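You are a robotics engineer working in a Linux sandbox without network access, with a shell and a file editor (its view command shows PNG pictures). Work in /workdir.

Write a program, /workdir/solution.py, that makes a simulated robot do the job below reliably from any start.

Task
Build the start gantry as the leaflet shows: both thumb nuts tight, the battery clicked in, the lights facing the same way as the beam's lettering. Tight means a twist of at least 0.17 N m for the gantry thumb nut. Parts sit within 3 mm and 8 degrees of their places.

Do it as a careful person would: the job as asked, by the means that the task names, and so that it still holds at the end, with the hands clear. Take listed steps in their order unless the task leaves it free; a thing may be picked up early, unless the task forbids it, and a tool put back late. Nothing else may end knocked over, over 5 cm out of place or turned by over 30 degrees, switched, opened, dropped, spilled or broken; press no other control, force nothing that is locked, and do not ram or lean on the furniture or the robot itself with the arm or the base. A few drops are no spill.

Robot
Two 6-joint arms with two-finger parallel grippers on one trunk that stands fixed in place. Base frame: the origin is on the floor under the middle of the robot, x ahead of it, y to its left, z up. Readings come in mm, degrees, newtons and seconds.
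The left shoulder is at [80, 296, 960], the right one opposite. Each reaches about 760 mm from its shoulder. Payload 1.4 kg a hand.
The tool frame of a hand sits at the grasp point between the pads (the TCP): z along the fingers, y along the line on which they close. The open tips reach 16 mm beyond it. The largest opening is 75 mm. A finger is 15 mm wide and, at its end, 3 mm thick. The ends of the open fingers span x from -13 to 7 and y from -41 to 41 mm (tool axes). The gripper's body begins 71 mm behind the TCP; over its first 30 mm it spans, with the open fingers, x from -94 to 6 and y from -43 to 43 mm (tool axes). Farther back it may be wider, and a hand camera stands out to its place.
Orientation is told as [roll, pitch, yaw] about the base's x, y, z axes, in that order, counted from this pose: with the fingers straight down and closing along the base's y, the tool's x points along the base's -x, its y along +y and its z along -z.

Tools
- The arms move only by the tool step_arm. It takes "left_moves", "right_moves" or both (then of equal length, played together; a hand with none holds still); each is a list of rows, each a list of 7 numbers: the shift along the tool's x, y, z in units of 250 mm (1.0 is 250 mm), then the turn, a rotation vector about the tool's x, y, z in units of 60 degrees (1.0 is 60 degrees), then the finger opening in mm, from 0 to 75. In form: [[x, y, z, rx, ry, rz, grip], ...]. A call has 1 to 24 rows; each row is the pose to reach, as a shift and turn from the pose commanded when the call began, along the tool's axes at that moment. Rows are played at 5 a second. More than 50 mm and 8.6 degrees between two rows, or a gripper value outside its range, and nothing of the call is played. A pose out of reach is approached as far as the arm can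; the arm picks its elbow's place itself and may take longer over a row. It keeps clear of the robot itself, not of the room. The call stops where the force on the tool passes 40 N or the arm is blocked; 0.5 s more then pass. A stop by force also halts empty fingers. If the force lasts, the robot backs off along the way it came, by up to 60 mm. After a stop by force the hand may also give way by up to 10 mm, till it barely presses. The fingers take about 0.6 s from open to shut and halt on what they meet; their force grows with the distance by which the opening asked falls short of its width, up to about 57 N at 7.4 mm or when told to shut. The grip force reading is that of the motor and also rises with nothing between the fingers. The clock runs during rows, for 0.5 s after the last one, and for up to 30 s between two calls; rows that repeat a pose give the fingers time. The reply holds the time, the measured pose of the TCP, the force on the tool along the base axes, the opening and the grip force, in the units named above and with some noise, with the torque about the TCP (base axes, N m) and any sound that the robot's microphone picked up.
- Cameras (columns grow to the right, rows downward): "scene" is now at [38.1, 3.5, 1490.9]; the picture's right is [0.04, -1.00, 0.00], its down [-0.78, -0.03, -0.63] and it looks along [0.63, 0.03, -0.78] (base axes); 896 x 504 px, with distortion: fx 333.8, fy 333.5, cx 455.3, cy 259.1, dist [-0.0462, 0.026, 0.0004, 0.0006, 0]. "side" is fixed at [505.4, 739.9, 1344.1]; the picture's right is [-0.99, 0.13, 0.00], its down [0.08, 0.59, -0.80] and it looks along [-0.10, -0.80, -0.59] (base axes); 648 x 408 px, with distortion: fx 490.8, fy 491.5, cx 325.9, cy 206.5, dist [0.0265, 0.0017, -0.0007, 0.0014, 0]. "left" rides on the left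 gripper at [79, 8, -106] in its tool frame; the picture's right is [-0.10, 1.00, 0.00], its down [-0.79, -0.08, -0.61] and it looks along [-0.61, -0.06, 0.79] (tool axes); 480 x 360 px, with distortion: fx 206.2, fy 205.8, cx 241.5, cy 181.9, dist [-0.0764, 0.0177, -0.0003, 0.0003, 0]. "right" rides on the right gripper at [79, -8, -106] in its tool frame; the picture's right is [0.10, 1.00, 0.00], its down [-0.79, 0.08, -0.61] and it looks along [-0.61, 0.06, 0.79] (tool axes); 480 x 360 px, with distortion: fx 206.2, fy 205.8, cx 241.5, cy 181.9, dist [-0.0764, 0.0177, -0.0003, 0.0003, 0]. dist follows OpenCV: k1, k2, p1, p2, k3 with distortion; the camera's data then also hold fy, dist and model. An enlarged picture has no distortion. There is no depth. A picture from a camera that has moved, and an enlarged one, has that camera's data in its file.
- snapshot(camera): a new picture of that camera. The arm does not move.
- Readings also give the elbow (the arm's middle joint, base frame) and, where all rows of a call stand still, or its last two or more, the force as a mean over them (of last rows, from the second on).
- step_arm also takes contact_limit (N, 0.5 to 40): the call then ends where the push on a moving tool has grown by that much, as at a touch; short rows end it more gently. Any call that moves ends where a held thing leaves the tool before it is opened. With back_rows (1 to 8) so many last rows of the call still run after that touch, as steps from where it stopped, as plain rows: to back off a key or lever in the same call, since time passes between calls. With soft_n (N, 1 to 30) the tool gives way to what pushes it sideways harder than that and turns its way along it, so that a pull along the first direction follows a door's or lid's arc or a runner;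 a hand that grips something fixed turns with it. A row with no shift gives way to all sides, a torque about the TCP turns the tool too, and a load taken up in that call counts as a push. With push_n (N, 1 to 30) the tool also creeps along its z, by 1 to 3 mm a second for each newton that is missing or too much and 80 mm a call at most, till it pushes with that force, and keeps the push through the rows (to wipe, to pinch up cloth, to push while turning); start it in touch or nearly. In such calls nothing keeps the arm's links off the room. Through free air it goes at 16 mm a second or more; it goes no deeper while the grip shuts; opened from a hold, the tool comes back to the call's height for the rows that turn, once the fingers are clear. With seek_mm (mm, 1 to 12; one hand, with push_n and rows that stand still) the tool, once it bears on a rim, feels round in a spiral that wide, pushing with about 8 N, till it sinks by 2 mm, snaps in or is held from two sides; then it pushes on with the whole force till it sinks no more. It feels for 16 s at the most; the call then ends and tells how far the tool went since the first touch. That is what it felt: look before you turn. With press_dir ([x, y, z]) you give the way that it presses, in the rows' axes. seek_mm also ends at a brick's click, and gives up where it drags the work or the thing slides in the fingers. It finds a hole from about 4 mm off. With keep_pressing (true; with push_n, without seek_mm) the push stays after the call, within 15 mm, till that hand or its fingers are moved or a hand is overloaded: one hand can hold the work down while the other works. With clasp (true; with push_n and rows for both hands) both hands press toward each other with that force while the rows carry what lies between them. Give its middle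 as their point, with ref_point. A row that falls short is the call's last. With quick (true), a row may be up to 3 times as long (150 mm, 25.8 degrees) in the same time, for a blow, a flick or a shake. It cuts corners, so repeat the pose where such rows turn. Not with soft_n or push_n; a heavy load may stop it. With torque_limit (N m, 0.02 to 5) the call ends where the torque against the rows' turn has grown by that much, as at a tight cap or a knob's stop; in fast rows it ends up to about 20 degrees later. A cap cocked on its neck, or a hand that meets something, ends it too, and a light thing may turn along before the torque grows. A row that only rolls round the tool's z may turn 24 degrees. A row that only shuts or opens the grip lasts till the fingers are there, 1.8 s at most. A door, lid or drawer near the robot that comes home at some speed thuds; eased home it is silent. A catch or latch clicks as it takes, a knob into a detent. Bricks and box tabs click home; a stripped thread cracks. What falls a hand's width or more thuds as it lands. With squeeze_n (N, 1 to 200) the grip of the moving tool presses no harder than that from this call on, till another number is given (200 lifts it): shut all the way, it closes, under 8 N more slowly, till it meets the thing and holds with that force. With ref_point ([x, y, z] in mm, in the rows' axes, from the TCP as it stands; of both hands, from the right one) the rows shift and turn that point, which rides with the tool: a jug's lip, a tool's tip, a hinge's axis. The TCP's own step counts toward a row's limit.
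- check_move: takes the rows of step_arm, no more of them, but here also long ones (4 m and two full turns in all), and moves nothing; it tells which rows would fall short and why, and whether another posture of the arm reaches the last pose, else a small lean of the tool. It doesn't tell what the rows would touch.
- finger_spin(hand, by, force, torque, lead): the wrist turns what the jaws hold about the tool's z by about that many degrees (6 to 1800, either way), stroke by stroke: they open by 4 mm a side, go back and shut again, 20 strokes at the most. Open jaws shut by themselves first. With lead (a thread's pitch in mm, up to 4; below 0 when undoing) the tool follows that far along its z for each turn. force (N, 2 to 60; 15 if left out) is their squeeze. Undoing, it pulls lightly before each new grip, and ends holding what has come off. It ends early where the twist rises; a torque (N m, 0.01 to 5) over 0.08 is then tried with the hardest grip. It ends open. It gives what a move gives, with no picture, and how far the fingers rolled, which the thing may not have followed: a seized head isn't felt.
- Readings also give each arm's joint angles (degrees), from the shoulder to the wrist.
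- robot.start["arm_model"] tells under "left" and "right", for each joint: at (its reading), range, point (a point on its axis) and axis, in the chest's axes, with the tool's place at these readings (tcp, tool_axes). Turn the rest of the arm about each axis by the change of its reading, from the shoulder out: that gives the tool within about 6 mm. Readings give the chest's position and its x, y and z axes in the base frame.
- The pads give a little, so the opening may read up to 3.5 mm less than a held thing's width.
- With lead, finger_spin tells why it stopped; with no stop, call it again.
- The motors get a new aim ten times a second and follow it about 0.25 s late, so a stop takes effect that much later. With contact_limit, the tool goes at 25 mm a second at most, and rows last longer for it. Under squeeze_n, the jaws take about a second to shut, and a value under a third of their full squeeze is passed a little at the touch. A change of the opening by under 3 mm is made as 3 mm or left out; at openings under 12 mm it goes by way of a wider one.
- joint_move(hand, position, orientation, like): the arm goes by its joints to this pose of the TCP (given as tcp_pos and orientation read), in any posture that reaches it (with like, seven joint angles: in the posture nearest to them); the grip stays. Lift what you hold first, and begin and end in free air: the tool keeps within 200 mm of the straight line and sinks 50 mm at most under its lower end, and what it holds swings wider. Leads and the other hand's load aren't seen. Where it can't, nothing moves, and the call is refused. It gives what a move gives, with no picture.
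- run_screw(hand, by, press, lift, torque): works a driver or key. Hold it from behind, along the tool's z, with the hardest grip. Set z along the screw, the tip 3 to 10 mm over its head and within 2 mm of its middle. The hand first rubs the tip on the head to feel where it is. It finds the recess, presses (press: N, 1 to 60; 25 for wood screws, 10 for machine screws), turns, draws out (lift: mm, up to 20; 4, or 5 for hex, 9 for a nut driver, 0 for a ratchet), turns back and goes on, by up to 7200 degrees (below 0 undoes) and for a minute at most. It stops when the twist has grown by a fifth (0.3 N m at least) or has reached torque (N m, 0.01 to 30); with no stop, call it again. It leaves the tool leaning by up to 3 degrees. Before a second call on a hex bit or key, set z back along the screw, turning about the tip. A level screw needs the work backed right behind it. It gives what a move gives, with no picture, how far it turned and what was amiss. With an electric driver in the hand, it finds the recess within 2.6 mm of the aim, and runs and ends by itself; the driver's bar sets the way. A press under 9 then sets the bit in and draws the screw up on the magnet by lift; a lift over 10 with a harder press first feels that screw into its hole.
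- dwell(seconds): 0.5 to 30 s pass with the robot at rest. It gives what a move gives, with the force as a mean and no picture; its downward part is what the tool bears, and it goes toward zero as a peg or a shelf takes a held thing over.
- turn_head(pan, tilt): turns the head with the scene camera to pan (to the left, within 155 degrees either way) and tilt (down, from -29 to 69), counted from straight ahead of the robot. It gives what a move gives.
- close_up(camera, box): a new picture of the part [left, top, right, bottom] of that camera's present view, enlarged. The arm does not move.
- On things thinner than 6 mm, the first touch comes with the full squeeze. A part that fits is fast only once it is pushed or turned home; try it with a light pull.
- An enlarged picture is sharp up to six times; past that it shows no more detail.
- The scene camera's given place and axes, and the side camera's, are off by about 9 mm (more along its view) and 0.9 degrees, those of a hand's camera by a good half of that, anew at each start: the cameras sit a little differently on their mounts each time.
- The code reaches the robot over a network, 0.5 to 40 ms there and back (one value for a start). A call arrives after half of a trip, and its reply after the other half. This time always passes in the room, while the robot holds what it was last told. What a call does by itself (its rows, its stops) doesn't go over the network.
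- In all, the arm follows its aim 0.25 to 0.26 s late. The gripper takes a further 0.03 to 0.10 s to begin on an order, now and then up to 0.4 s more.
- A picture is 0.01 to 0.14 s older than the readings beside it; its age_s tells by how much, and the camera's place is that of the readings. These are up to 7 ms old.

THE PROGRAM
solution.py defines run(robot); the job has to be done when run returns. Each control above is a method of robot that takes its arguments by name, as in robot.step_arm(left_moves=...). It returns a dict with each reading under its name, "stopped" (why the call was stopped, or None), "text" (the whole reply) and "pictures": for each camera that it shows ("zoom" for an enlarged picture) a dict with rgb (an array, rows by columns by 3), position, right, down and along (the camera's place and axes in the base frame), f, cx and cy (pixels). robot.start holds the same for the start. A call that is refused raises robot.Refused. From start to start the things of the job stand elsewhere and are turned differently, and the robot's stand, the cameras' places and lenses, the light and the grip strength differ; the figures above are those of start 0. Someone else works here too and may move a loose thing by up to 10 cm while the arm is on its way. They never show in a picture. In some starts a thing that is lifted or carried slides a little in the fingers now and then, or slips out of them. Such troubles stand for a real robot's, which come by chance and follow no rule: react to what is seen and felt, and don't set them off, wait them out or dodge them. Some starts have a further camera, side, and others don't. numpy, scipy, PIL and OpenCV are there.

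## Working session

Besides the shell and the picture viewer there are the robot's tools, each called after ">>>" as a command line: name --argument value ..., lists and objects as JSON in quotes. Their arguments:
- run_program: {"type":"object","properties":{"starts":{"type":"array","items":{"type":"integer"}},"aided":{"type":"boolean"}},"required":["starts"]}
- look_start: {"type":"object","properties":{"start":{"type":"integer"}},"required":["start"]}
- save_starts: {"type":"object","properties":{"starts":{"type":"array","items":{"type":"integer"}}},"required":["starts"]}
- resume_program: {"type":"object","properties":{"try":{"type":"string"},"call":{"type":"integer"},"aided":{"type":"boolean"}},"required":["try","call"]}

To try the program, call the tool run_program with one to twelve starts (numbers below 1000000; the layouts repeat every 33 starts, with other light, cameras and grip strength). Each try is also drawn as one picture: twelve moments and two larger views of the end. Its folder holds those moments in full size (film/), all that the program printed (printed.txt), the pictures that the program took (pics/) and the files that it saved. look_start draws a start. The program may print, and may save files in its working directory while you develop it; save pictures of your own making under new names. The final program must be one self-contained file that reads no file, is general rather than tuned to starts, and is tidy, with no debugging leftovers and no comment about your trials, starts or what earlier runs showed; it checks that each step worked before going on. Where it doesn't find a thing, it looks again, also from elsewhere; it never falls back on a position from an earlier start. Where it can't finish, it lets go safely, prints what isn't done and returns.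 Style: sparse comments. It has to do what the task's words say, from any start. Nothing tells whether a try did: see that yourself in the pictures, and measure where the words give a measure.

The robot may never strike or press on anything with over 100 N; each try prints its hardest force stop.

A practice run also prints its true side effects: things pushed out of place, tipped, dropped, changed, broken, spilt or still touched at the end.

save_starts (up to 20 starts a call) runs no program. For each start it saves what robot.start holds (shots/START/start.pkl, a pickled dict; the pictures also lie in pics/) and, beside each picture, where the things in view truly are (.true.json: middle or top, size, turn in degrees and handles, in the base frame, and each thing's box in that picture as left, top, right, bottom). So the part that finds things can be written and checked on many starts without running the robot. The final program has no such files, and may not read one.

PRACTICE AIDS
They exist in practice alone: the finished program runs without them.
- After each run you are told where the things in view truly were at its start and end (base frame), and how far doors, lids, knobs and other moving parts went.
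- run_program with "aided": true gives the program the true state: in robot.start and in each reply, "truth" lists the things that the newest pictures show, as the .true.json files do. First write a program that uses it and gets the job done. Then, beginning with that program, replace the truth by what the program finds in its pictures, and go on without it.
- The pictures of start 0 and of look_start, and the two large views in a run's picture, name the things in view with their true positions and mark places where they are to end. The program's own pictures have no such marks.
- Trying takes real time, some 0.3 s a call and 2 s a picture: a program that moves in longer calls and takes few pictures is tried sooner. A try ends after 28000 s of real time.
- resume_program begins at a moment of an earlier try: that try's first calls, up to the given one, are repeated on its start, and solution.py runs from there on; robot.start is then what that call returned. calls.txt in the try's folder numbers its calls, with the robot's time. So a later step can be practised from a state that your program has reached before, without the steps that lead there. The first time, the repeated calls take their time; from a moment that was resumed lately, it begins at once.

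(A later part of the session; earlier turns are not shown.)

```bash
cd /workdir && cat src/f_eyes.py
```

```text
# ---------------------------------------------------------------- the things

UPRIGHT, LEANING, ON_CLOTH, OVER = np.eye(3), rx(-100 * RAD), ry(61.3 * RAD), rx(math.pi)
FACE_UP, FACE_DOWN, LEFT_DOWN, RIGHT_DOWN = (r(a * RAD) for r, a in ((rx, -90), (rx, 90), (ry, -90), (ry, 90)))
ANY_FACE = [(R, 360) for R in (UPRIGHT, FACE_UP, FACE_DOWN, LEFT_DOWN, RIGHT_DOWN, OVER)]
LAST_RESORT = 30


def spins(n):
    return np.array([tf(R=rz(2 * math.pi * k / n)) for k in range(n)])


class Thing:
    """A shape with what is needed to find it and to handle it.

    Its colour shows along a spine of some girth. `rests` pairs each tilt in which it can lie with the turn that
    repeats it, `tippy` is the cost of putting it down so, and `twins` are the turns that leave it looking the same.
    A pinch is an axis, two corners 1 mm inside the block that the fingers take, and the points to take it at;
    without points it is taken as low as the table allows.
    """

    def __init__(self, shape, colour, spine, girth, rests, pinches=(), twins=spins(1), tippy=(0,) * 6):
        self.shape, self.colour, self.girth, self.rests = shape, colour, girth, rests
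        self.pinches, self.twins, self.tippy = pinches, twins, tippy
        self.spine = np.atleast_2d(np.array(spine, float))


def nearest_twin(thing, T, wanted):
    """The symmetry by which a pose comes nearest to another."""
    return max(thing.twins, key=lambda S: np.trace(wanted[:3, :3].T @ T[:3, :3] @ S[:3, :3]))


def all_things():
    def along(a, b, n=8):
        return np.linspace(a, b, n)

    things = {
        'leaflet': Thing(leaflet_shape(), WHITE, along((-210, 0, 0), (210, 0, 0)), 10, [(rz(-110 * RAD), 40)]),
        'base': Thing(base_shape(), CHEQUER, along((-90, 0, 5), (90, 0, 5)), 18, [(UPRIGHT, 180)], twins=spins(2)),
        'beam': Thing(beam_shape(), BLUE, along((-130, 0, 10), (130, 0, 10)), 12, ANY_FACE[:3] + ANY_FACE[5:],
                      [(axis, (-50, -12, 1), (50, 12, 15), [(x, 0, 8)]) for axis, x in ((1, -2), (2, -13))],
                      tippy=(0, 0, 0, LAST_RESORT)),
        'rack': Thing(rack_shape(), SHADE, along((-78, 0, 16), (78, 0, 16), 4), 5, [(rz(60 * RAD), 60)],
                      twins=spins(2)),
        'battery': Thing(battery_shape(), DARK, (0, 0, 23), 12,
                         [(FACE_UP, 360), (LEFT_DOWN, 360), (UPRIGHT, 180), (OVER, 180)],
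                         [(axis, (-12, -7.5, 1), (12, 7.5, 45), points) for axis, points in enumerate((
                             [(0, 0, 23), (0, -4, 27), (0, 4, 27), (0, 0, 36)], [(0, 0, 23), (0, 0, 36)],
                             [(0, 0, 23), (0, -4, 23), (0, 4, 23)]))],
                         spins(2), (0, 0.5, 0.2, LAST_RESORT)),
        'flag': Thing(flag_shape(), WHITE, (0, 0, 22), 8, ANY_FACE[:4] + [(ON_CLOTH, 360)],
                      [(axis, (-8, -8, 13), (8, 8, 33), [(0, 0, 23), (0, 0, 28)] + edge)
                       for axis, edge in enumerate(([(0, y, 30) for y in (-5, -3, 3, 5)], []))],
                      tippy=(7, 0, 0, LAST_RESORT, 2 * LAST_RESORT))}
    for name, colour in (('red', RED), ('yellow', YELLOW), ('green', GREEN)):
        things[name + ' light'] = Thing(light_shape(colour), colour, (0, 0, 26), 11, ANY_FACE,
                                        [(0, (-11, -9, 13), (11, 9, 39), [(0, 0, 29), (0, 0, 20)]),
                                         (1, (-9, -12, 17), (9, 9, 37), [(0, -1.5, 29)])], tippy=(1, 0, 0.3, 0, 0, 0))
    for number in '12':
        things['tower ' + number] = Thing(
            tower_shape(), GREY, along((0, 0, 10), (0, 0, 110)), 11, [(UPRIGHT, 90), (LEFT_DOWN, 180)],
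            [(1, (-12, -11, 0), (12, 11, 120), [(0, 0, 108), (0, 0, 92), (0, 0, 70)])],
            np.vstack([spins(4), spins(4) @ tf((0, 0, TOWER), OVER)]), (0, LAST_RESORT))
    for number in '12':
        things['nut ' + number] = Thing(
            nut_shape(), ORANGE, (0, 0, 8), 10, [(UPRIGHT, 1), (FACE_UP, 360), (LEANING, 360), (OVER, 1)],
            [(1, (-4, -11.6, 1), (4, 11.6, NUT), [])], spins(24), (0, 4, 8, LAST_RESORT))
    return things


# ---------------------------------------------------------------- looking

MOUNT = np.array([79.5, 7.75, -106.35])
SCENE = 'scene camera'
SURPRISING = 25
END_OVER_END, HALF_TURN = tf((0, 0, 46), OVER), tf(R=rz(math.pi))
CHEQUER_REPEATS = 14 * np.array([(2, 0, 0), (-2, 0, 0), (1, 1, 0), (1, -1, 0), (-1, 1, 0), (-1, -1, 0)])
hand_model = functools.lru_cache(8)(lambda halves: hand_shape(halves / 2))


class Eyes:
    """Takes pictures, and brings the belief in line with what they show."""

    def __init__(self, robot, belief, arms, things):
        self.robot, self.belief, self.arms, self.things = robot, belief, arms, things
        self.known, self.doubted, self.phantoms, self.wood = [], set(), [], (195, 158, 104)
        self.surprise, self.merit, self.lens_votes = 0.0, 0.0, collections.Counter()
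        self.lenses = {name + ' camera': picture for name, picture in robot.start['pictures'].items()}
        for hand in SIDE:
            M = inv(read_pose(robot.start, hand)) @ camera_pose(self.lenses[hand + ' camera'])
            belief.put(hand + ' camera', hand, tf(MOUNT * (1, SIDE[hand], 1), M[:3, :3]), variance((4.5, 3, 5.5), 0.45))

    def face_table(self):
        self.robot.turn_head(pan=0, tilt=56)
        picture = self.robot.snapshot(camera='scene')['pictures']['scene']
        self.belief.put(SCENE, 'robot', camera_pose(picture), variance(8, 0.8))

    def shape(self, name):
        return hand_model(round(2 * self.arms[name].width)) if name in SIDE else self.things[name].shape

    def corners(self, name):
        return apply(self.belief.pose(name), self.shape(name).corners)

    def picture(self, camera, points=None, margin=0.0):
        """An enlarged picture that holds these points and `margin` mm round them; without points, the whole view."""
        lens, C = self.lenses[camera], self.belief.pose(camera)
        size = np.array(lens['rgb'].shape[1::-1])
        low, high = np.zeros(2), size
        if points is not None:
            c = apply(inv(C), np.atleast_2d(points))
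            depth = np.maximum(c[:, 2:], 20)
            xy = c[:, :2] / depth
            r2 = np.minimum((xy ** 2).sum(1, keepdims=True), 2.5)
            k1, k2 = lens.get('dist', (0, 0))[:2]
            uv = xy * (1 + k1 * r2 + k2 * r2 ** 2) * lens['f'] + (lens['cx'], lens['cy'])
            pad = margin * lens['f'] / depth
            low, high = np.clip((uv - pad).min(0), 0, size), np.clip((uv + pad).max(0), 0, size)
        half = size / 2 * np.clip(((high - low) / size).max(), 1 / 6, 1)
        middle = np.clip((low + high) / 2, half, size - half)
        box = [int(v) for v in np.r_[middle - half, middle + half]]
        view = View(self.robot.close_up(camera=camera.split()[0], box=box)['pictures']['zoom'], C, self.wood)
        view.camera, self.wood = camera, view.wood
        return view

    def blockers(self, view, name, centre, reach):
        """What may stand between the camera and a ball."""
        eye, found = view.pose[:3, 3], []
        way, distance = unit(centre - eye), np.linalg.norm(centre - eye)
        for other in self.known + list(SIDE):
            if other == name:
                continue
            parts = [(self.shape(other), self.belief.pose(other))]
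            if other in SIDE and not view.camera.startswith(other):
                parts.append((Balls(other, self.arms[other].q, self.arms[other].width), tf()))
            for shape, T in parts:
                d = apply(T, shape.centre) - eye
                t = np.clip(d @ way, 0, distance)
                if np.linalg.norm(d - t * way) < shape.reach + reach * t / distance:
                    found.append((shape, T))
        return found

    def spread(self, camera, name):
        """By how many millimetres the thing's outline may be off across the view."""
        T, shape = self.belief.pose(name), self.shape(name)
        cov, eye = self.belief.doubt(camera, name), self.belief.pose(camera)[:3, 3]
        ends, worst = apply(T, shape.centre + 0.5 * np.diag(np.ptp(shape.corners, axis=0))), 0.0
        for p in [T[:3, 3]] if name in SIDE else ends:
            way = unit(p - eye)
            A = (np.eye(3) - np.outer(way, way)) @ lever(p - T[:3, 3])[:3]
            worst = max(worst, np.linalg.eigvalsh(A @ cov @ A.T)[-1])
        return math.sqrt(worst)

    def measure(self, views, name, more=0.0, start=None):
        """Fits a known thing in the pictures: True if it is there, False if it isn't, None if it is out of sight.

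        `more` asks for so much more of its edges to show."""
        camera, shape, T = views[0].camera, self.shape(name), self.belief.pose(name)
        for view in views:
            view.pose = self.belief.pose(camera)
        blockers = self.blockers(views[0], name, apply(T, shape.centre), shape.reach + 20)
        if probes(views[0], shape, T, blockers, 3)[1].clip(0).sum() < 60:
            return None
        best = track(views, shape, T, self.belief.doubt(camera, name), self.spread(camera, name), blockers, start)
        if best.length < 25:
            return None
        self.trace(views, name, best, blockers)  #D
        (colour,), area = match(views[0], shape, best.pose, blockers=blockers, surround=False)
        least = max(self.least(name) + more, 0.68 * (self.weigh(camera, name, best)[1] > SURPRISING))
        shown = best.backed + 0.3 * min(colour / (area + 10), 0)
        self.merit = shown - self.least(name)
        if shown < least:
            return False
        self.accept(camera, name, best)
        self.lens_votes[name] += self.lens_side(views[0], name, best.pose, blockers)
        return True

    @staticmethod
    def lens_side(view, name, T, blockers):
        """1 if a light has its lens where this pose has it, -1 if it has not, and 0 if the picture does not tell."""
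        facing = unit(apply(inv(T), view.pose[:3, 3]) - (0, 0, 26.6))[1]
        P = apply(T, [(x, 12 * np.sign(facing), z) for radius in (9.3, 5) for x, z in ring(radius, 24, (0, 26.6))])
        uv = view.project(P)[0]
        seen = (view.holds(uv) & ~view.hidden(P, blockers)).reshape(2, -1).all(0)
        if not name.endswith('light') or abs(facing) < 0.3 or seen.sum() < 6:
            return 0
        bezel, middle = sample(view.image, uv[None])[0].max(1).reshape(2, -1)[:, seen]
        ratio = np.median(bezel / middle)
        return np.sign(facing) * (int(ratio > 0.75) - int(ratio < 0.45))

    def backwards(self, name):
        """Whether most pictures have shown a light's lens on its other side; the belief then follows them."""
        if self.lens_votes[name] >= 0:
            return False
        self.lens_votes[name] *= -1
        self.belief.relabel(name, HALF_TURN)
        return True

    @staticmethod
    def least(name):
        """The share of its edges that a thing has to show; the base's chequer shows many in a wrong place too."""
        return {'base': 0.66, 'nut': 0.48, 'battery': 0.48}.get(name.split()[0], 0.54)

    def pursue(self, views, name, cov, about=(0, 0, 0)):
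        """Measures a thing, and where it isn't as believed, allows for a move of that covariance."""
        found = self.measure(views, name)
        if found is False:
            before = self.belief.copy()
            self.belief.loosen(name, cov, about)
            found = self.measure(views, name, 0.03)
            if not found:
                self.belief.restore(before)
        return found

    def gone(self, view, name):
        """Whether a picture shows the thing's place, without the thing."""
        shape, T = self.shape(name), self.belief.pose(name)
        view.pose, centre = self.belief.pose(view.camera), apply(T, shape.centre)
        blockers = self.blockers(view, name, centre, shape.reach + 10)
        uv, area, _ = probes(view, shape, T)
        distance = np.linalg.norm(centre - view.pose[:3, 3])
        if not view.holds(uv, 8).all() or distance > 2.2 * view.f or centre[2] > view.pose[2, 3] - 0.4 * distance:
            return False
        T = slide(view, shape, T, 3 + 3 * self.spread(view.camera, name), blockers)
        (score,), seen = match(view, shape, T, blockers=blockers, surround=False)
        return seen > 0.7 * area.clip(0).sum() and score < -0.3 * seen

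    def weigh(self, camera, name, seen):
        """The noise of a sighting, and by how many variances it is off the belief."""
        noise = np.linalg.inv(seen.information + np.linalg.inv(variance(1e3, 1e3))) + variance(0.1, 0.06)
        if name != 'table':
            shape = self.shape(name)
            sight = apply(seen.pose, shape.centre) - self.belief.pose(camera)[:3, 3]
            noise[:3, :3] += np.outer(sight, sight) * (3.5 * shape.rough ** 2 / shape.reach) ** 2
        off = gap(seen.pose, self.belief.pose(name))
        return noise, off @ np.linalg.solve(self.belief.doubt(camera, name) + noise, off)

    def accept(self, camera, name, seen):
        C = self.belief.pose(camera)
        noise, self.surprise = self.weigh(camera, name, seen)
        if self.surprise > SURPRISING:
            noise = noise + self.belief.excuse(name, gap(seen.pose, self.belief.pose(name)))
        self.belief.observe(camera, name, inv(C) @ seen.pose, np.linalg.inv(axes(C).T @ noise @ axes(C)))

    def check_fingers(self, hand):
        view = self.picture(hand + ' camera', [apply(self.belief.pose(hand), (0, y, z))
                                               for y in (-40, 40) for z in (-40, 16)], 10)
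        return self.measure([view], hand)

    def overview(self):
        return self.picture(SCENE, [(x, y, TABLE) for x in (170, 850) for y in (-620, 560)])

    def find_table(self, view):
        """Finds the table by its far edge and right end, and the leaflet by the notch that it makes in that edge."""
        grid = np.stack(np.meshgrid(np.arange(200, 1000, 4.0), np.arange(-800, 600, 4.0)), -1)
        uv = view.project(lifted(grid.reshape(-1, 2), TABLE))[0].reshape(grid.shape)
        wood = cv2.morphologyEx((sample(view.colour(WOOD), uv) * view.holds(uv) > 0.5).astype(np.uint8),
                                cv2.MORPH_OPEN, np.ones((5, 5)))
        labels = cv2.connectedComponents(wood)[1]
        top = labels == np.bincount(labels[labels > 0], minlength=2)[1:].argmax() + 1
        if top.sum() < 4000:
            raise Trouble('the table was not seen')
        edge = np.array([row[on][-1] for row, on in zip(grid, top) if on.any()])
        R = max((rz(a * RAD)[:2, :2] for a in np.arange(-15, 15.1, 0.5)),
                key=lambda R: np.exp(-abs(edge @ R[:, 0] - np.percentile(edge @ R[:, 0], 88)) / 5).sum())
        corner = R @ (np.percentile(edge @ R[:, 0], 88), np.percentile(grid[top] @ R[:, 1], 0.3))
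        T = tf(np.r_[corner, TABLE], rz(heading(R)))
        seen = fit([view], table_shape(), T, np.linalg.inv(variance((15, 15, 4), (0.4, 0.4, 2))), (), 16)
        self.trace([view], 'table', seen, ())  #D
        self.belief.put('table', None, T, variance((40, 40, 0.1), (0.01, 0.01, 10)))
        self.accept(SCENE, 'table', seen._replace(information=np.linalg.inv(variance((4, 4, 8), (2, 2, 0.5)))))
        depth, along = ((edge - corner) @ R).T
        notch = (depth < -70) & (depth > -300) & (along > 60) & (along < TABLE_WIDTH - 60)
        if notch.sum() > 40:
            self.find(view, 'leaflet', [np.r_[np.median(edge[notch], axis=0), TABLE]])

    def on_table(self, points, margin):
        x, y, _ = apply(inv(self.belief.pose('table')), points).T
        return (x < -margin) & (x > margin - TABLE_DEPTH) & (y > margin) & (y < TABLE_WIDTH - margin)

    def suspects(self, view, name, count):
        """The spots on the table where a picture shows the thing's colour, and no known thing accounts for it."""
        thing, free = self.things[name], np.ones(view.size[::-1], np.float32)
        for other in self.known:
            for block, half in self.shape(other).blocks if other != name else ():
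                uv, depth = view.project(apply(self.belief.pose(other) @ block, (half + 1.5) * CUBE))
                if depth.min() > 20:
                    cv2.fillConvexPoly(free, cv2.convexHull(uv.astype(np.int32)), 0.4 * (other[:-1] == name[:-1]))
        heat = view.colour(thing.colour) * free
        heat = view.blurred(heat, 0.6 * thing.girth) - 1.5 * view.blurred(heat, 2.2 * thing.girth)
        heat *= np.minimum(4 * view.blurred(view.colour(WOOD), 3 * thing.girth), 1)
        for hand, arm in self.arms.items():
            P, radii = arm_balls(hand, arm.q, arm.width)
            radii = radii + 3 + 2 * math.sqrt(np.trace(self.belief.doubt(view.camera, hand)[:3, :3]) / 3)
            for (u, v), depth, radius in zip(*view.project(P), radii):
                if depth > 2 * radius + 20:
                    cv2.circle(heat, (int(u), int(v)), int(radius * view.f / depth), 0, -1)
        step = min(8, thing.girth)
        grid = np.stack(np.meshgrid(np.arange(150, 900, step), np.arange(-650, 620, step), 0.0), -1).reshape(-1, 3)
        grid = grid[self.on_table(grid, 0)]
        reach = np.linalg.norm(thing.spine[-1] - thing.spine[0]) / 2
        best, spots = np.zeros(len(grid)), grid.copy()
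        for R, period in thing.rests[:2 if thing.colour == GREY else 1]:
            level = reach > 0 and abs((R @ unit(thing.spine[-1] - thing.spine[0]))[2]) < 0.5
            span = min(period, 180) * RAD
            turns = math.ceil(span * reach / thing.girth * 1.5) if level else 1
            for yaw in np.linspace(0, span, turns, endpoint=False):
                spine = apply(resting(thing.shape, rz(yaw) @ R, (0, 0)), thing.spine)
                uv = view.project((grid[:, None] + spine).reshape(-1, 3))[0].reshape(len(grid), -1, 2)
                score = np.sqrt((sample(heat, uv.swapaxes(0, 1)).T * view.holds(uv)).clip(0)).mean(1) ** 2
                spots[score > best] = grid[score > best] + spine.mean(0)
                best = np.maximum(best, score)
        for other in self.known:
            if other != name and other[:-1] == name[:-1]:
                best[np.linalg.norm((spots - self.corners(other).mean(0))[:, :2], axis=1) < 24] = 0
        for other, point in self.phantoms:
            if other[:-1] == name[:-1] and view.camera == SCENE:
                best[np.linalg.norm((spots - point)[:, :2], axis=1) < 20] *= 0.1
        found = []
        while len(found) < count and best.max() > 0.03:
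            found.append(spots[best.argmax()].copy())
            best[np.linalg.norm((spots - found[-1])[:, :2], axis=1) < 30 + 0.4 * reach] = 0
        return found

    def identify(self, view, name, point, span, believed=None):
        """The best fit of a thing that rests on the table near a point; its usual and its believed pose count more."""
        thing = self.things[name]
        blockers = self.blockers(view, name, point, thing.shape.reach + span)
        starts = guesses(view, thing.shape, thing.rests, thing.spine.mean(0), point, span, blockers,
                         min(8, 2 * len(thing.rests)))
        tried = [self.examine(view, name, T, span, blockers) for T in starts + [believed] * (believed is not None)]

        def merit(f):
            usual = ((f.pose @ thing.twins)[:, 2, :3] @ thing.rests[0][0][2]).max() > 0.9
            favour = usual + 1.6 * (believed is not None and f is tried[-1])
            return f.score + favour * (4 + 0.05 * f.length) - 30 * (self.lens_side(view, name, f.pose, blockers) < 0)

        if thing.colour == CHEQUER:
            best = max(tried, key=merit).pose
            tried = [self.examine(view, name, best @ tf(shift), 20, blockers) for shift in CHEQUER_REPEATS] + tried
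        best = max(tried, key=merit)
        for mm in (-14, -7, 7, 14) if best.backed < 0.75 else ():
            centre = apply(best.pose, thing.shape.centre)
            turned = tf(centre, rz(min(1 / thing.shape.reach, RAD) * mm)) @ tf(-centre) @ best.pose
            tried.insert(0, self.examine(view, name, turned, 10, blockers))
        if name.endswith('light'):
            over = max(tried, key=lambda f: f.score).pose @ HALF_TURN
            over = resting(thing.shape, over[:3, :3], apply(over, thing.shape.centre))
            tried.insert(0, self.examine(view, name, over, 10, blockers))
        best = max(tried, key=merit)
        if name == 'battery' and self.upended(view, best.pose, blockers):
            best = best._replace(pose=best.pose @ END_OVER_END)
        self.trace([view], name, best, blockers, tried)  #D
        return best

    def upended(self, view, T, blockers):
        """Whether the battery's band is at the other end than in this pose; where it doesn't show, as last believed."""
        facing = unit(apply(inv(T), view.pose[:3, 3]))[1]
        P = apply(T, [(x, 8.5 * np.sign(facing), z) for z in (38.6, 7.4) for x in np.linspace(-10, 10, 11)])
        uv = view.project(P)[0]
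        red, green, _ = sample(view.image, uv[None])[0].T * (view.holds(uv) & ~view.hidden(P, blockers))
        here, there = np.median((green - red).reshape(2, -1), axis=1) * (abs(facing) > 0.19)
        agreement = T[:3, 2] @ self.belief.pose('battery')[:3, 2] if 'battery' in self.belief.local else 0
        return here + 6 * agreement < there

    def examine(self, view, name, T, span, blockers):
        shape = self.shape(name)
        T = slide(view, shape, T, span / 5, blockers, level=True)
        prior = np.linalg.inv(variance((10, 10, 1.2 if shape.reach < 100 else 8), (1, 1, 12)))
        return fit([view], shape, T, prior, blockers, 1.5 + shape.reach / 60)

    def taken(self, name, T):
        """Whether another known thing is where this one would be."""
        centres = [apply(self.belief.pose(other), self.shape(other).centre) for other in self.known if other != name]
        return any(np.linalg.norm(centre - apply(T, self.shape(name).centre)) < 16 for centre in centres)

    def shows_enough(self, view, name, T):
        """Whether a picture would hold enough of a thing to tell how it lies."""
        shape = self.shape(name)
        P, blockers = apply(T, shape.skin[::7, :3]), self.blockers(view, name, apply(T, shape.centre), shape.reach)
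        shown = view.holds(view.project(P)[0]) & ~view.hidden(P, blockers)
        return view.camera == SCENE or shown.mean() > (0.9 if shape.reach > 100 else 0.6)

    def find(self, view, name, points=None):
        """Searches a picture for a thing that rests on the table, and looks closer at what may be it."""
        thing, found = self.things[name], []
        view.pose = self.belief.pose(view.camera)
        span = 12 + 0.2 * thing.shape.reach
        for point in points or self.suspects(view, name, 4):
            close = self.picture(view.camera, point, span + (1.1 if len(thing.spine) > 1 else 1.5) * thing.shape.reach)
            seen = self.identify(close, name, point, span)
            if not self.taken(name, seen.pose) and self.shows_enough(close, name, seen.pose):
                found.append(seen)
                if seen.backed > 0.7 and seen.coloured > 0.3 and seen.length > 60:
                    break
        found = [f for f in found if f.backed > max(self.least(name), 0.55) and f.coloured > 0 and f.length > 55
                 and self.on_table(apply(f.pose, thing.shape.centre), 0)]
        if found:
            seen = max(found, key=lambda f: f.score)
            if name in self.belief.local:
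                seen = seen._replace(pose=seen.pose @ nearest_twin(thing, seen.pose, self.belief.pose(name)))
            self.lay(view.camera, name, seen)
        return bool(found)

    def lay(self, camera, name, seen):
        """Starts afresh with a thing that was seen resting on the table."""
        self.belief.put(name, None, seen.pose, np.zeros((6, 6)))
        self.lay_as_is(name, 40, 30)
        self.lens_votes[name] = 0
        self.doubted.discard(name)
        self.accept(camera, name, seen)
        if name not in self.known:
            self.known.append(name)

    def lay_as_is(self, name, shift=3, yaw=5):
        """Lets a thing rest on the table where it is believed to be, in the nearest tilt in which it can lie."""
        thing, T = self.things[name], self.belief.pose(name)
        R = max((R for R, _ in thing.rests), key=lambda R: max(R[2] @ (T @ S)[2, :3] for S in thing.twins))
        T = T @ max(thing.twins[::-1], key=lambda S: round(R[2] @ (T @ S)[2, :3], 3) + 1e-4 * np.trace(S))
        T = resting(thing.shape, rz(heading(T[:3, :3] @ R.T)) @ R, apply(T, thing.shape.centre))
        lying = R[2, 2] < 0.9
        self.belief.put(name, None, T, np.zeros((6, 6)))
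        self.belief.loosen(name, variance((shift, shift, 0.3 + 0.3 * lying), (0.2 + lying, 0.2 + lying, yaw)),
                           thing.shape.centre)
```

```bash
cd /workdir && cat src/h_job.py
```

```text
# ---------------------------------------------------------------- handling

PARKED = {hand: np.array([22 * side, -25, 30, 70, 0, 0]) * RAD for hand, side in SIDE.items()}
GAZE = np.array([-math.sin(25 * RAD), 0, math.cos(25 * RAD)])
SCENERY = ('leaflet', 'rack')
HOVERS = ((85, 10), (40, 45), (60, 0))
FIRM = 200


def sliding(shift, angle):
    """The covariance of a thing's slide between the fingers."""
    return variance((shift, 0.03, shift), (0.05, angle, 0.05))


class Hands:
    """Finds, picks up, carries and puts down the things."""

    def __init__(self, robot):
        self.robot, self.belief, self.things = robot, Belief(), all_things()
        self.arms = {hand: Arm(robot, self.belief, hand) for hand in SIDE}
        self.eyes = Eyes(robot, self.belief, self.arms, self.things)
        self.grasps = {name: Grasps(thing) for name, thing in self.things.items() if thing.pinches}
        self.balls = {name: shape_balls(thing.shape, tf()) for name, thing in self.things.items()}
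        self.pad_give, self.shoved, self.misses = 2.2, collections.Counter(), collections.Counter()

    def pose(self, name):
        return self.belief.pose(name)

    def held(self, hand):
        return next((name for name in self.eyes.known if self.belief.parent[name] == hand), None)

    def holder(self, name):
        return next((hand for hand in SIDE if self.held(hand) == name), None)

    def lose(self, name):
        self.belief.hand_over(name, None)
        self.eyes.known.remove(name)
        self.eyes.doubted.discard(name)

    def loose(self):
        return [name for name in self.eyes.known if name in self.grasps and self.belief.parent[name] is None]

    def layout(self, *without):
        return [(name, self.pose(name)) for name in self.eyes.known
                if name not in without and self.belief.parent[name] not in SIDE]

    def world(self, hand, *without):
        return World(self.eyes, hand, self.layout(*without))

    def worlds(self, layout):
        return {hand: World(self.eyes, hand, layout, PARKED[OTHER[hand]]) for hand in SIDE}

    def elbow_room(self, name, poses, layout, edges=True):
        """How far a thing would keep from the others and from the table's edges, at each of these poses."""
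        balls = self.balls[name]
        P = balls[:, :3] @ poses[:, :3, :3].swapaxes(1, 2) + poses[:, None, :3, 3]
        x, y, _ = np.moveaxis(apply(inv(self.pose('table')), P), -1, 0)
        spare = np.min([-x - 20, x + TABLE_DEPTH, y - 20, TABLE_WIDTH - y - 20], axis=0) + (0 if edges else 1e3)
        for other, T in layout:
            for B, half in self.things[other].shape.blocks:
                spare = np.minimum(spare, block_distance(P, T @ B, half))
        return (spare - balls[:, 3]).min(1)

    def near(self, layout, distance):
        """The loose things within a distance of those in a layout, the nearest first."""
        spare = {name: self.elbow_room(name, self.pose(name)[None], layout, False)[0] for name in self.loose()}
        return sorted((name for name in spare if spare[name] < distance), key=spare.get)

    def rests(self, name, layout, any_tilt=False):
        """Free poses in which to put a thing down, tilt by tilt, with what each costs."""
        thing = self.things[name]
        grid = lifted(list(itertools.product(range(240, 561, 20), range(-440, 441, 20))), 0)
        remote = np.hypot(grid[:, 0] - 380, np.maximum(abs(grid[:, 1]) - 60, 0) / 2)
        for (R, period), tippy in zip(thing.rests, thing.tippy):
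            poses, costs = [], []
            for yaw in range(0, period, 30) if any_tilt or tippy < LAST_RESORT else ():
                options = np.tile(resting(thing.shape, rz(yaw * RAD) @ R, (0, 0)), (len(grid), 1, 1))
                options[:, :3, 3] += grid
                if not yaw or np.ptp((thing.shape.corners @ R.T)[:, :2], axis=0).max() > 42:
                    spare = self.elbow_room(name, options, layout)
                merit = np.where(spare > 20, np.minimum(spare, 80) - 0.4 * remote, -np.inf)
                for _ in range(12):
                    if merit.max() > -np.inf:
                        k = merit.argmax()
                        poses.append(options[k])
                        costs.append(tippy + 10 / spare[k])
                        merit[np.linalg.norm(grid - grid[k], axis=1) < 75] = -np.inf
            if poses:
                yield np.array(poses), costs

    def travel(self, hand, q, width=None):
        arm, name = self.arms[hand], self.held(hand)
        load = shape_balls(self.things[name].shape, self.belief.local[name]) if name else np.zeros((0, 4))
        path = self.world(hand).route(arm.q, q, max(arm.width, width or 0), load)
        if width:
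            arm.grip = float(width)
        arm.follow(path, 36 if name else 45)
        arm.regain()

    def park(self, hand):
        if abs(self.arms[hand].q - PARKED[hand]).max() > 8 * RAD:
            self.travel(hand, PARKED[hand])

    def look(self, hand, name, more=0.0):
        camera = hand + ' camera'
        view = self.eyes.picture(camera, self.eyes.corners(name), 6 + 3 * self.eyes.spread(camera, name))
        return self.eyes.measure([view], name, more)

    def viewpoints(self, hand, point, distance, margin, steep=(0.6, 1)):
        """Postures from which the hand's camera sees a point, the easiest first; `steep` bounds the sine of its dip."""
        arm, world = self.arms[hand], self.world(hand)
        poses = np.array([tf(point, rz(way * RAD) @ ry(lean * RAD) @ rz(roll * RAD) @ OVER)
                          for way in range(0, 360, 20) for lean in (10, 30, 50, 70) for roll in range(0, 360, 30)])
        poses = poses @ tf(-MOUNT - distance * GAZE)
        q = arm.solve(poses)
        cameras = (poses @ tf(MOUNT))[:, :3, 3]
        dip = (cameras[:, 2] - point[2]) / distance
        good = (room(q) > 6) & (dip > steep[0]) & (dip <= steep[1])
        good[good] = world.clearance(q[good], arm.width, enough=margin + 1) > margin if good.any() else []
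        for name, T in self.layout():
            good[good] = ~self.things[name].shape.hides(apply(inv(T), cameras[good]), apply(inv(T), point + (0, 0, 25)))
        return sorted(q[good], key=lambda q: abs(q - arm.q) @ JOINT_ARMS + 2000 / room(q))

    def missing(self):
        return [name for name in self.things if name not in self.eyes.known]

    def review(self, view):
        """Searches a picture for the things that have left their places, and for all that are missing."""
        moved = [name for name in self.loose() + ['base'] * (view.camera == SCENE)
                 if name in self.eyes.known and self.eyes.gone(view, name)]
        self.note(f'{moved} seem gone in {view.camera}') if moved else 0  #D
        for name in moved + self.missing():
            if view.camera == SCENE or name in self.grasps:
                self.eyes.find(view, name)

    def survey(self):
        """Looks over the table; things in doubt are searched for afresh, with the empty hands out of the way."""
        doubted = [name for name in self.loose() if name in self.eyes.doubted]
        for hand in SIDE:
            if doubted and not self.held(hand):
                self.park(hand)
        for name in doubted:
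            self.lose(name)
        self.review(self.eyes.overview())

    def search(self, wanted):
        """Looks for missing things: with the head's camera, and then with the hands' from place to place."""
        for hand in SIDE:
            self.park(hand)
        self.survey()
        places = [np.array([x, y, TABLE]) for y in (130, 380, -130, -380) for x in (540, 330)]
        while places and set(wanted) & set(self.missing()):
            last = [self.pose(name)[:3, 3] for name in wanted if name in self.missing() and name in self.belief.local]
            point = places.pop(int(cdist(places, last).min(1).argmin()) if last else 0)
            hand = 'left' if point[1] > 0 else 'right'
            self.park(OTHER[hand])
            for q in self.viewpoints(hand, point, 320, 45)[:1]:
                self.travel(hand, q, 60)
                self.look(hand, 'base')
                self.review(self.eyes.picture(hand + ' camera'))

    def calibrate(self, hand):
        """Learns where the hand's camera sits and how the joints misread, from three views of the base that agree."""
        arm, taken, agreeing, before = self.arms[hand], [], 0, self.belief.copy()
        self.park(OTHER[hand])
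        for along in (40, 0, 80) * 3:
            point = self.pose('base')[:3, 3] + (0, along * SIDE[hand], 10)
            options = self.viewpoints(hand, point, 290, 25 if agreeing else 45, (0.7, 1))[:40]
            if not options:
                continue
            self.travel(hand, max(options, key=lambda q: min([abs(q - t)[2:].sum() for t in taken], default=0)), 60)
            taken.append(arm.q)
            self.eyes.check_fingers(hand)
            if self.look(hand, 'base', 0.06):
                agreeing += 1
            if agreeing and self.eyes.surprise > 3 * SURPRISING:
                self.note('calibration starts afresh')  #D
                self.belief.restore(before)
                agreeing = 0
            if agreeing == 3:
                return
        if not agreeing:
            raise Trouble(f'the {hand} camera did not make out the base')

    def recognise(self, hand, name):
        """Makes sure of how a loose thing lies, from close by. Returns whether it lies about as believed."""
        thing, camera, before = self.things[name], hand + ' camera', self.pose(name)
        span = 6 + 2.5 * self.eyes.spread(camera, name)
        view = self.eyes.picture(camera, self.eyes.corners(name), span + 10)
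        seen = self.eyes.identify(view, name, apply(before, thing.spine.mean(0)), span, before)
        seen = seen._replace(pose=seen.pose @ nearest_twin(thing, seen.pose, before))
        good = (seen.backed > self.eyes.least(name) + 0.08 and seen.coloured > 0.1
                and not self.eyes.taken(name, seen.pose))
        if good and np.linalg.norm(gap(seen.pose, before)[3:]) > 25 * RAD:
            if self.eyes.shows_enough(view, name, seen.pose):
                self.eyes.lay(camera, name, seen)
                return False
            good = False
        found = self.eyes.measure([view], name, start=seen.pose if good else None)
        if found is False and not self.eyes.find(self.eyes.picture(camera), name):
            self.eyes.doubted.add(name)
            self.eyes.phantoms.append((name, apply(before, thing.shape.centre)))
        return found is not False

    def approach(self, hand, name, G, width):
        """Brings the fingers round a thing, looking at it on the way; open ones open wider where there is room."""
        arm, world, tool = self.arms[hand], self.world(hand), self.pose(name) @ G
        way_in = arm.solve(np.array([backed_off(tool, back) for back in (0, 20, 40)]))
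        if width > OPENING and world.clearance(way_in, width + 10).min() > 4:
            width += 10
        hovers = arm.solve(np.array([raised(backed_off(tool, back), up) for back, up in HOVERS]))
        hover = next((q for q in hovers if room(q) > 2 and world.clearance(q[None], width)[0] > 8), way_in[-1])
        self.travel(hand, hover, width)
        if name in self.loose() and not self.recognise(hand, name):
            raise Changed(f'the {name} does not lie as expected')
        self.review(self.eyes.picture(hand + ' camera'))
        if name not in self.loose():
            self.look(hand, 'base')
        for back in (24, 0):
            tool = self.pose(name) @ G
            if np.isinf(self.world(hand, name).cost(tool[None], width, 10, slack=1)[0]):
                raise Changed(f'the {name} is not free to be taken so')
            arm.line(*([backed_off(tool, 40), backed_off(tool, back)] if back else [raised(tool, 1.5)]))
            if self.look(hand, name) is False:
                self.belief.loosen(name, variance((4, 4, 0), (0, 0, 5)))
                if name in self.loose():
                    self.eyes.doubted.add(name)
                elif name != 'base':
                    self.lose(name)
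                raise Trouble(f'the {name} is no longer there')
            if back:
                arm.settle(backed_off(self.pose(name) @ G, back), across=2.5, up=3, tilt=3, yaw=3, tries=2)
        arm.settle(self.pose(name) @ G, across=1.2, up=1.0, tilt=2.5, yaw=3, tries=4)

    def shut(self, hand, name, width, squeeze=FIRM):
        """Shuts the fingers on a thing; too narrow a grip has caught only an edge, unless the pads are softer."""
        arm = self.arms[hand]
        arm.fingers(0, squeeze_n=squeeze)
        if abs(arm.width - width) > 1.5 or arm.reply[hand + '_finger_force'] < min(0.7 * squeeze, 30):
            arm.fingers(0)
        self.note(f'width {arm.width} of {width} force {arm.reply[hand + "_finger_force"]}') if squeeze == FIRM else 0  #D
        if not -2.5 < width - arm.width < self.pad_give:
            self.pad_give = min(self.pad_give + 0.5 * (0 < width - arm.width < 4), 4)
            arm.fingers(width + OPENING)
            self.belief.loosen(name, variance((4, 4, 0), (0, 0, 5)))
            self.eyes.doubted.add(name)
            raise Trouble(f'the fingers did not shut on the {name}')

    def pick(self, name, move):
        hand, grasps, belief = move.hand, self.grasps[name], self.belief
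        G, width = grasps.poses[move.grasp], grasps.widths[move.grasp]
        belief.relabel(name, move.twin)
        self.park(OTHER[hand])
        try:
            self.approach(hand, name, G, width + OPENING)
            self.shut(hand, name, width)
        except Trouble as trouble:
            self.misses[name] += 1
            grasps.shun(G, (0.2 if isinstance(trouble, Changed) else 1.5) * self.misses[name] ** 2)
            raise
        self.misses[name] = 0
        self.eyes.doubted.discard(name)
        belief.hand_over(name, hand)
        belief.loosen(name, variance((0.7, 3, 0.7), (3, 1.5, 4)), G[:3, 3])
        square = np.cross(belief.local[name][:3, :3] @ G[:3, 1], EY)
        centre = apply(belief.local[name], G[:3, 3])
        squared = tf(centre * (1, 0, 1), turn(square)) @ tf(-centre) @ belief.local[name]
        M = lever(centre - squared[:3, 3])
        belief.observe(hand, name, squared, M.T @ np.linalg.inv(variance((1e3, 0.3, 1e3), (0.6, 1e3, 0.6))) @ M)

    def sees_held(self, hand, name):
        """Measures the thing in the fingers, where it may have slid. Returns whether it was made out."""
        about, before, tries = inv(self.belief.local[name])[:3, 3], self.belief.copy(), []
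        if self.arms[hand].width < 8:
            raise Trouble(f'the {name} has slipped out')
        for shift, angle, handicap in ((0.5, 1, 0), (5, 12, 0.04)):
            self.belief.restore(before)
            self.belief.loosen(name, sliding(shift, angle), about)
            found = self.look(hand, name, handicap - 0.06)
            if found is None or (found and self.eyes.merit > 0.07):
                return True
            tries += [(self.eyes.merit - handicap, self.belief.copy())] * found
        if tries:
            self.belief.restore(max(tries, key=lambda found: found[0])[1])
        return bool(tries)

    def check_hold(self, hand, name):
        if not self.sees_held(hand, name):
            raise Trouble(f'the {name} has slipped in the fingers')

    def withdraw(self, hand):
        """Backs the open hand out along its fingers, or upward where that is freer."""
        arm, world = self.arms[hand], self.world(hand)
        options = []
        for back, up in ((40, 0), (30, 20), (25, 0), (0, 35), (0, 20), (12, 0)):
            q = arm.solve(np.array([raised(backed_off(arm.pose, back * k), up * k) for k in (0.3, 0.6, 1)]))
            if room(q).min() > -1:
                options.append((min(world.clearance(q, arm.width).min(), 3) - 0.1 * len(options), back, up))
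        if options:
            _, back, up = max(options)
            arm.line(raised(backed_off(arm.pose, back), up), speed=12)

    def release(self, hand, name, parent):
        arm, width = self.arms[hand], self.arms[hand].width
        arm.fingers(width + 5)
        self.belief.hand_over(name, parent)
        arm.fingers(width + OPENING)
        self.withdraw(hand)

    def fitness(self, hand, name, poses, slack=2.5, **needs):
        """What it costs to bring the held thing to each of these poses, and to let go of it there."""
        world = World(self.eyes, hand, self.layout(), PARKED[OTHER[hand]])
        return world.cost(poses @ inv(self.belief.local[name]), self.arms[hand].width + OPENING, slack=slack, **needs)

    def resting_place(self, name, hand, planned):
        """The planned pose for the held thing or else the best free one, and how much room the hand lacks there."""
        twins = self.things[name].twins
        for any_tilt in (False, True):
            free = [np.concatenate(column) for column in zip(*self.rests(name, self.layout(), any_tilt))]
            options = [(planned[None], [0])] if planned is not None else []
            for slack, (poses, extra) in itertools.product((2.5, 6, 12), options + [free] * bool(free)):
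                poses = (poses[:, None] @ twins).reshape(-1, 4, 4)
                costs = self.fitness(hand, name, raised(poses, 1), slack) + np.repeat(extra, len(twins))
                if np.isfinite(costs.min()):
                    return poses[costs.argmin()], slack
        raise Trouble(f'no place was found to put the {name} down')

    def put_down(self, name, hand, planned=None):
        arm, thing = self.arms[hand], self.things[name]
        T, slack = self.resting_place(name, hand, planned)

        def tool(over):
            return raised(T, over) @ inv(self.belief.local[name])

        def height():
            return self.eyes.corners(name)[:, 2].min() - TABLE

        self.travel(hand, arm.path([tool(28)])[0])
        sure = self.sees_held(hand, name)
        self.look(hand, 'base')
        self.review(self.eyes.picture(hand + ' camera'))
        if (self.elbow_room(name, T[None], self.layout(), False)[0] < 5
                or np.isinf(self.fitness(hand, name, raised(T, 2)[None], slack + 1)[0])):
            raise Changed(f'the place for the {name} is no longer free')
        if sure:
            arm.line(tool(7), speed=8)
            arm.settle(tool(6), across=5, up=2.5, tilt=1.5, yaw=6, tries=3)
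        point = apply(self.belief.local[name], thing.shape.centre)
        for _ in range(3 if sure else 6):
            if arm.sink(np.clip(height() + 4, 8, 12), point) < 3 or height() < -2:
                break
        arm.relax()
        self.note(f'put down at height {height():.1f} off {gap(self.pose(name), T) / SC}')  #D
        self.release(hand, name, None)
        self.eyes.lay_as_is(name)
        self.recognise(hand, name)

    def shoves(self, name):
        """Where the fingertips start, how they move, how hard they bear down, how the thing will then lie, and a cost.

        A low thing is hooked from behind or dragged by its top; a tall one, or a nut on its edge, is tipped over."""
        T, thing = self.pose(name), self.things[name]
        spot, top = apply(T, thing.spine.mean(0)), self.eyes.corners(name)[:, 2].max()
        ways = [sign * T[:3, axis] for axis in ((1,) if name == 'flag' else (0, 1)) for sign in (1, -1)]
        if name.startswith('nut') and abs(T[2, 2]) < 0.5:
            ways = [-unit(T[:3, 2] * (1, 1, 0))]
        for way in ways if top >= TABLE + 32 or len(ways) == 1 else ():
            spot[2] = top - 12 - 48 * (name == 'flag') + 6 * (top < TABLE + 44)
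            R = turn(np.cross(EZ, way) * 90 * RAD) @ T[:3, :3]
            yield spot - 28 * way, 46 * way, 0, resting(thing.shape, R, spot + (top - TABLE + 25) / 2 * way), 0
        if top < TABLE + 32:
            B, half = max(thing.shape.blocks, key=lambda block: block[1].prod())
            spot[2] = apply(T @ B, half * CUBE)[:, 2].max() + 4
            for far, way in itertools.product((45, 85), lifted(ring(1, 12), 0)):
                behind = next(t for t in itertools.count() if block_distance(spot - t * way, T @ B, half) > 9)
                yield spot - behind * way, (far + 8) * way, 3, tf(far * way) @ T, 0
                yield spot, far * way, 4, tf(far * way) @ T, 6

    def shove(self, name, keep_off, helps=lambda end: True):
        """Shifts a thing with the shut fingertips, if possible to a pose that helps. Returns whether it could."""
        if self.shoved[name] >= 6:
            return False
        T, layout, grasps, options = self.pose(name), self.layout(name), self.grasps[name], []
        round_it, without = self.worlds(layout + [(name, T)]), self.worlds(layout)
        turns = np.array([tf(R=rz(way * RAD) @ ry(lean * RAD) @ rz(roll * RAD) @ OVER) for way in range(0, 360, 15)
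                          for lean in (10, 30, 45, 55, 62) for roll in range(0, 360, 20)])
        tips = turns[:, :3, :3] @ np.array([(x, y, 16) for x in (6.5, -4.65) for y in (-2.7, 2.7)]).T
        turns[:, :3, 3] = np.c_[-tips[:, :2].mean(2), -tips[:, 2].min(1)]
        for start, shift, force, end, risk in self.shoves(name):
            spare = self.elbow_room(name, np.array([nudged(T, gap(end, T) * k) for k in (0.4, 0.7, 1)]), layout)
            if spare.min() < 8 or self.elbow_room(name, end[None], keep_off)[0] < 15:
                continue
            twins = end @ self.things[name].twins
            then = min((grasps.table(world, twins) + grasps.costs).min() for world in without.values())
            then = min(then, 8) + risk + 40 / spare[-1] + np.linalg.norm(end[:2, 3] - (400, 0)) / 200
            for hand in SIDE:
                tools = tf(start) @ turns
                cost = sum(without[hand].cost(tf(shift * k) @ tools, 1, rough=True) for k in (0, 1))
                tools = tools[np.argsort(cost)[:min(np.isfinite(cost).sum(), 150)]]
                if len(tools):
                    low = raised(tools, -1.5 * force)
                    cost = sum(without[hand].cost(tf(shift * k) @ low, 1) for k in (0.4, 1))
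                    cost += round_it[hand].cost(tools, 1)
                    options.append((cost.min() / 2 + then, hand, tools[cost.argmin()], shift, force, end))
        options = sorted((option for option in options if np.isfinite(option[0])), key=lambda option: option[0])
        if not options:
            return False
        cost, hand, tool, shift, force, _ = next((option for option in options[:8] if helps(option[-1])), options[0])
        self.note(f'== shove {name} {hand} {cost:.1f} tilt {math.acos(-tool[2, 2]) / RAD:.0f} by {shift} {force}')  #D
        arm = self.arms[hand]
        self.park(OTHER[hand])
        self.approach(hand, name, inv(T) @ tool, 1)
        self.shoved[name] += 1
        self.lose(name)
        if force:
            arm.sink(12, 16 * EZ)
        arm.send(*arm.commands(arm.path([tf(shift * k / 10) @ arm.pose for k in range(1, 11)]), -force))
        arm.line(raised(arm.pose, 30))
        self.withdraw(hand)
        self.search([name])
        return True

    def recover(self):
        """Gets both hands clear after a mishap; what is still held stays in the hand."""
        for hand, arm in self.arms.items():
            name = self.held(hand)
            arm.relax()
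            if name and arm.width < 8:
                self.lose(name)
            if not self.held(hand):
                if arm.grip == 0:
                    arm.fingers(arm.width + OPENING)
                if self.world(hand).clearance(arm.q[None], arm.width)[0] < 10:
                    self.withdraw(hand)
        if 'base' in self.eyes.known:
            self.belief.loosen('base', variance((3, 3, 0), (0, 0, 1)))
            self.survey()

    def note(self, text):  #D
        print(f'{self.robot.t:5.0f} {text}')  #D
```

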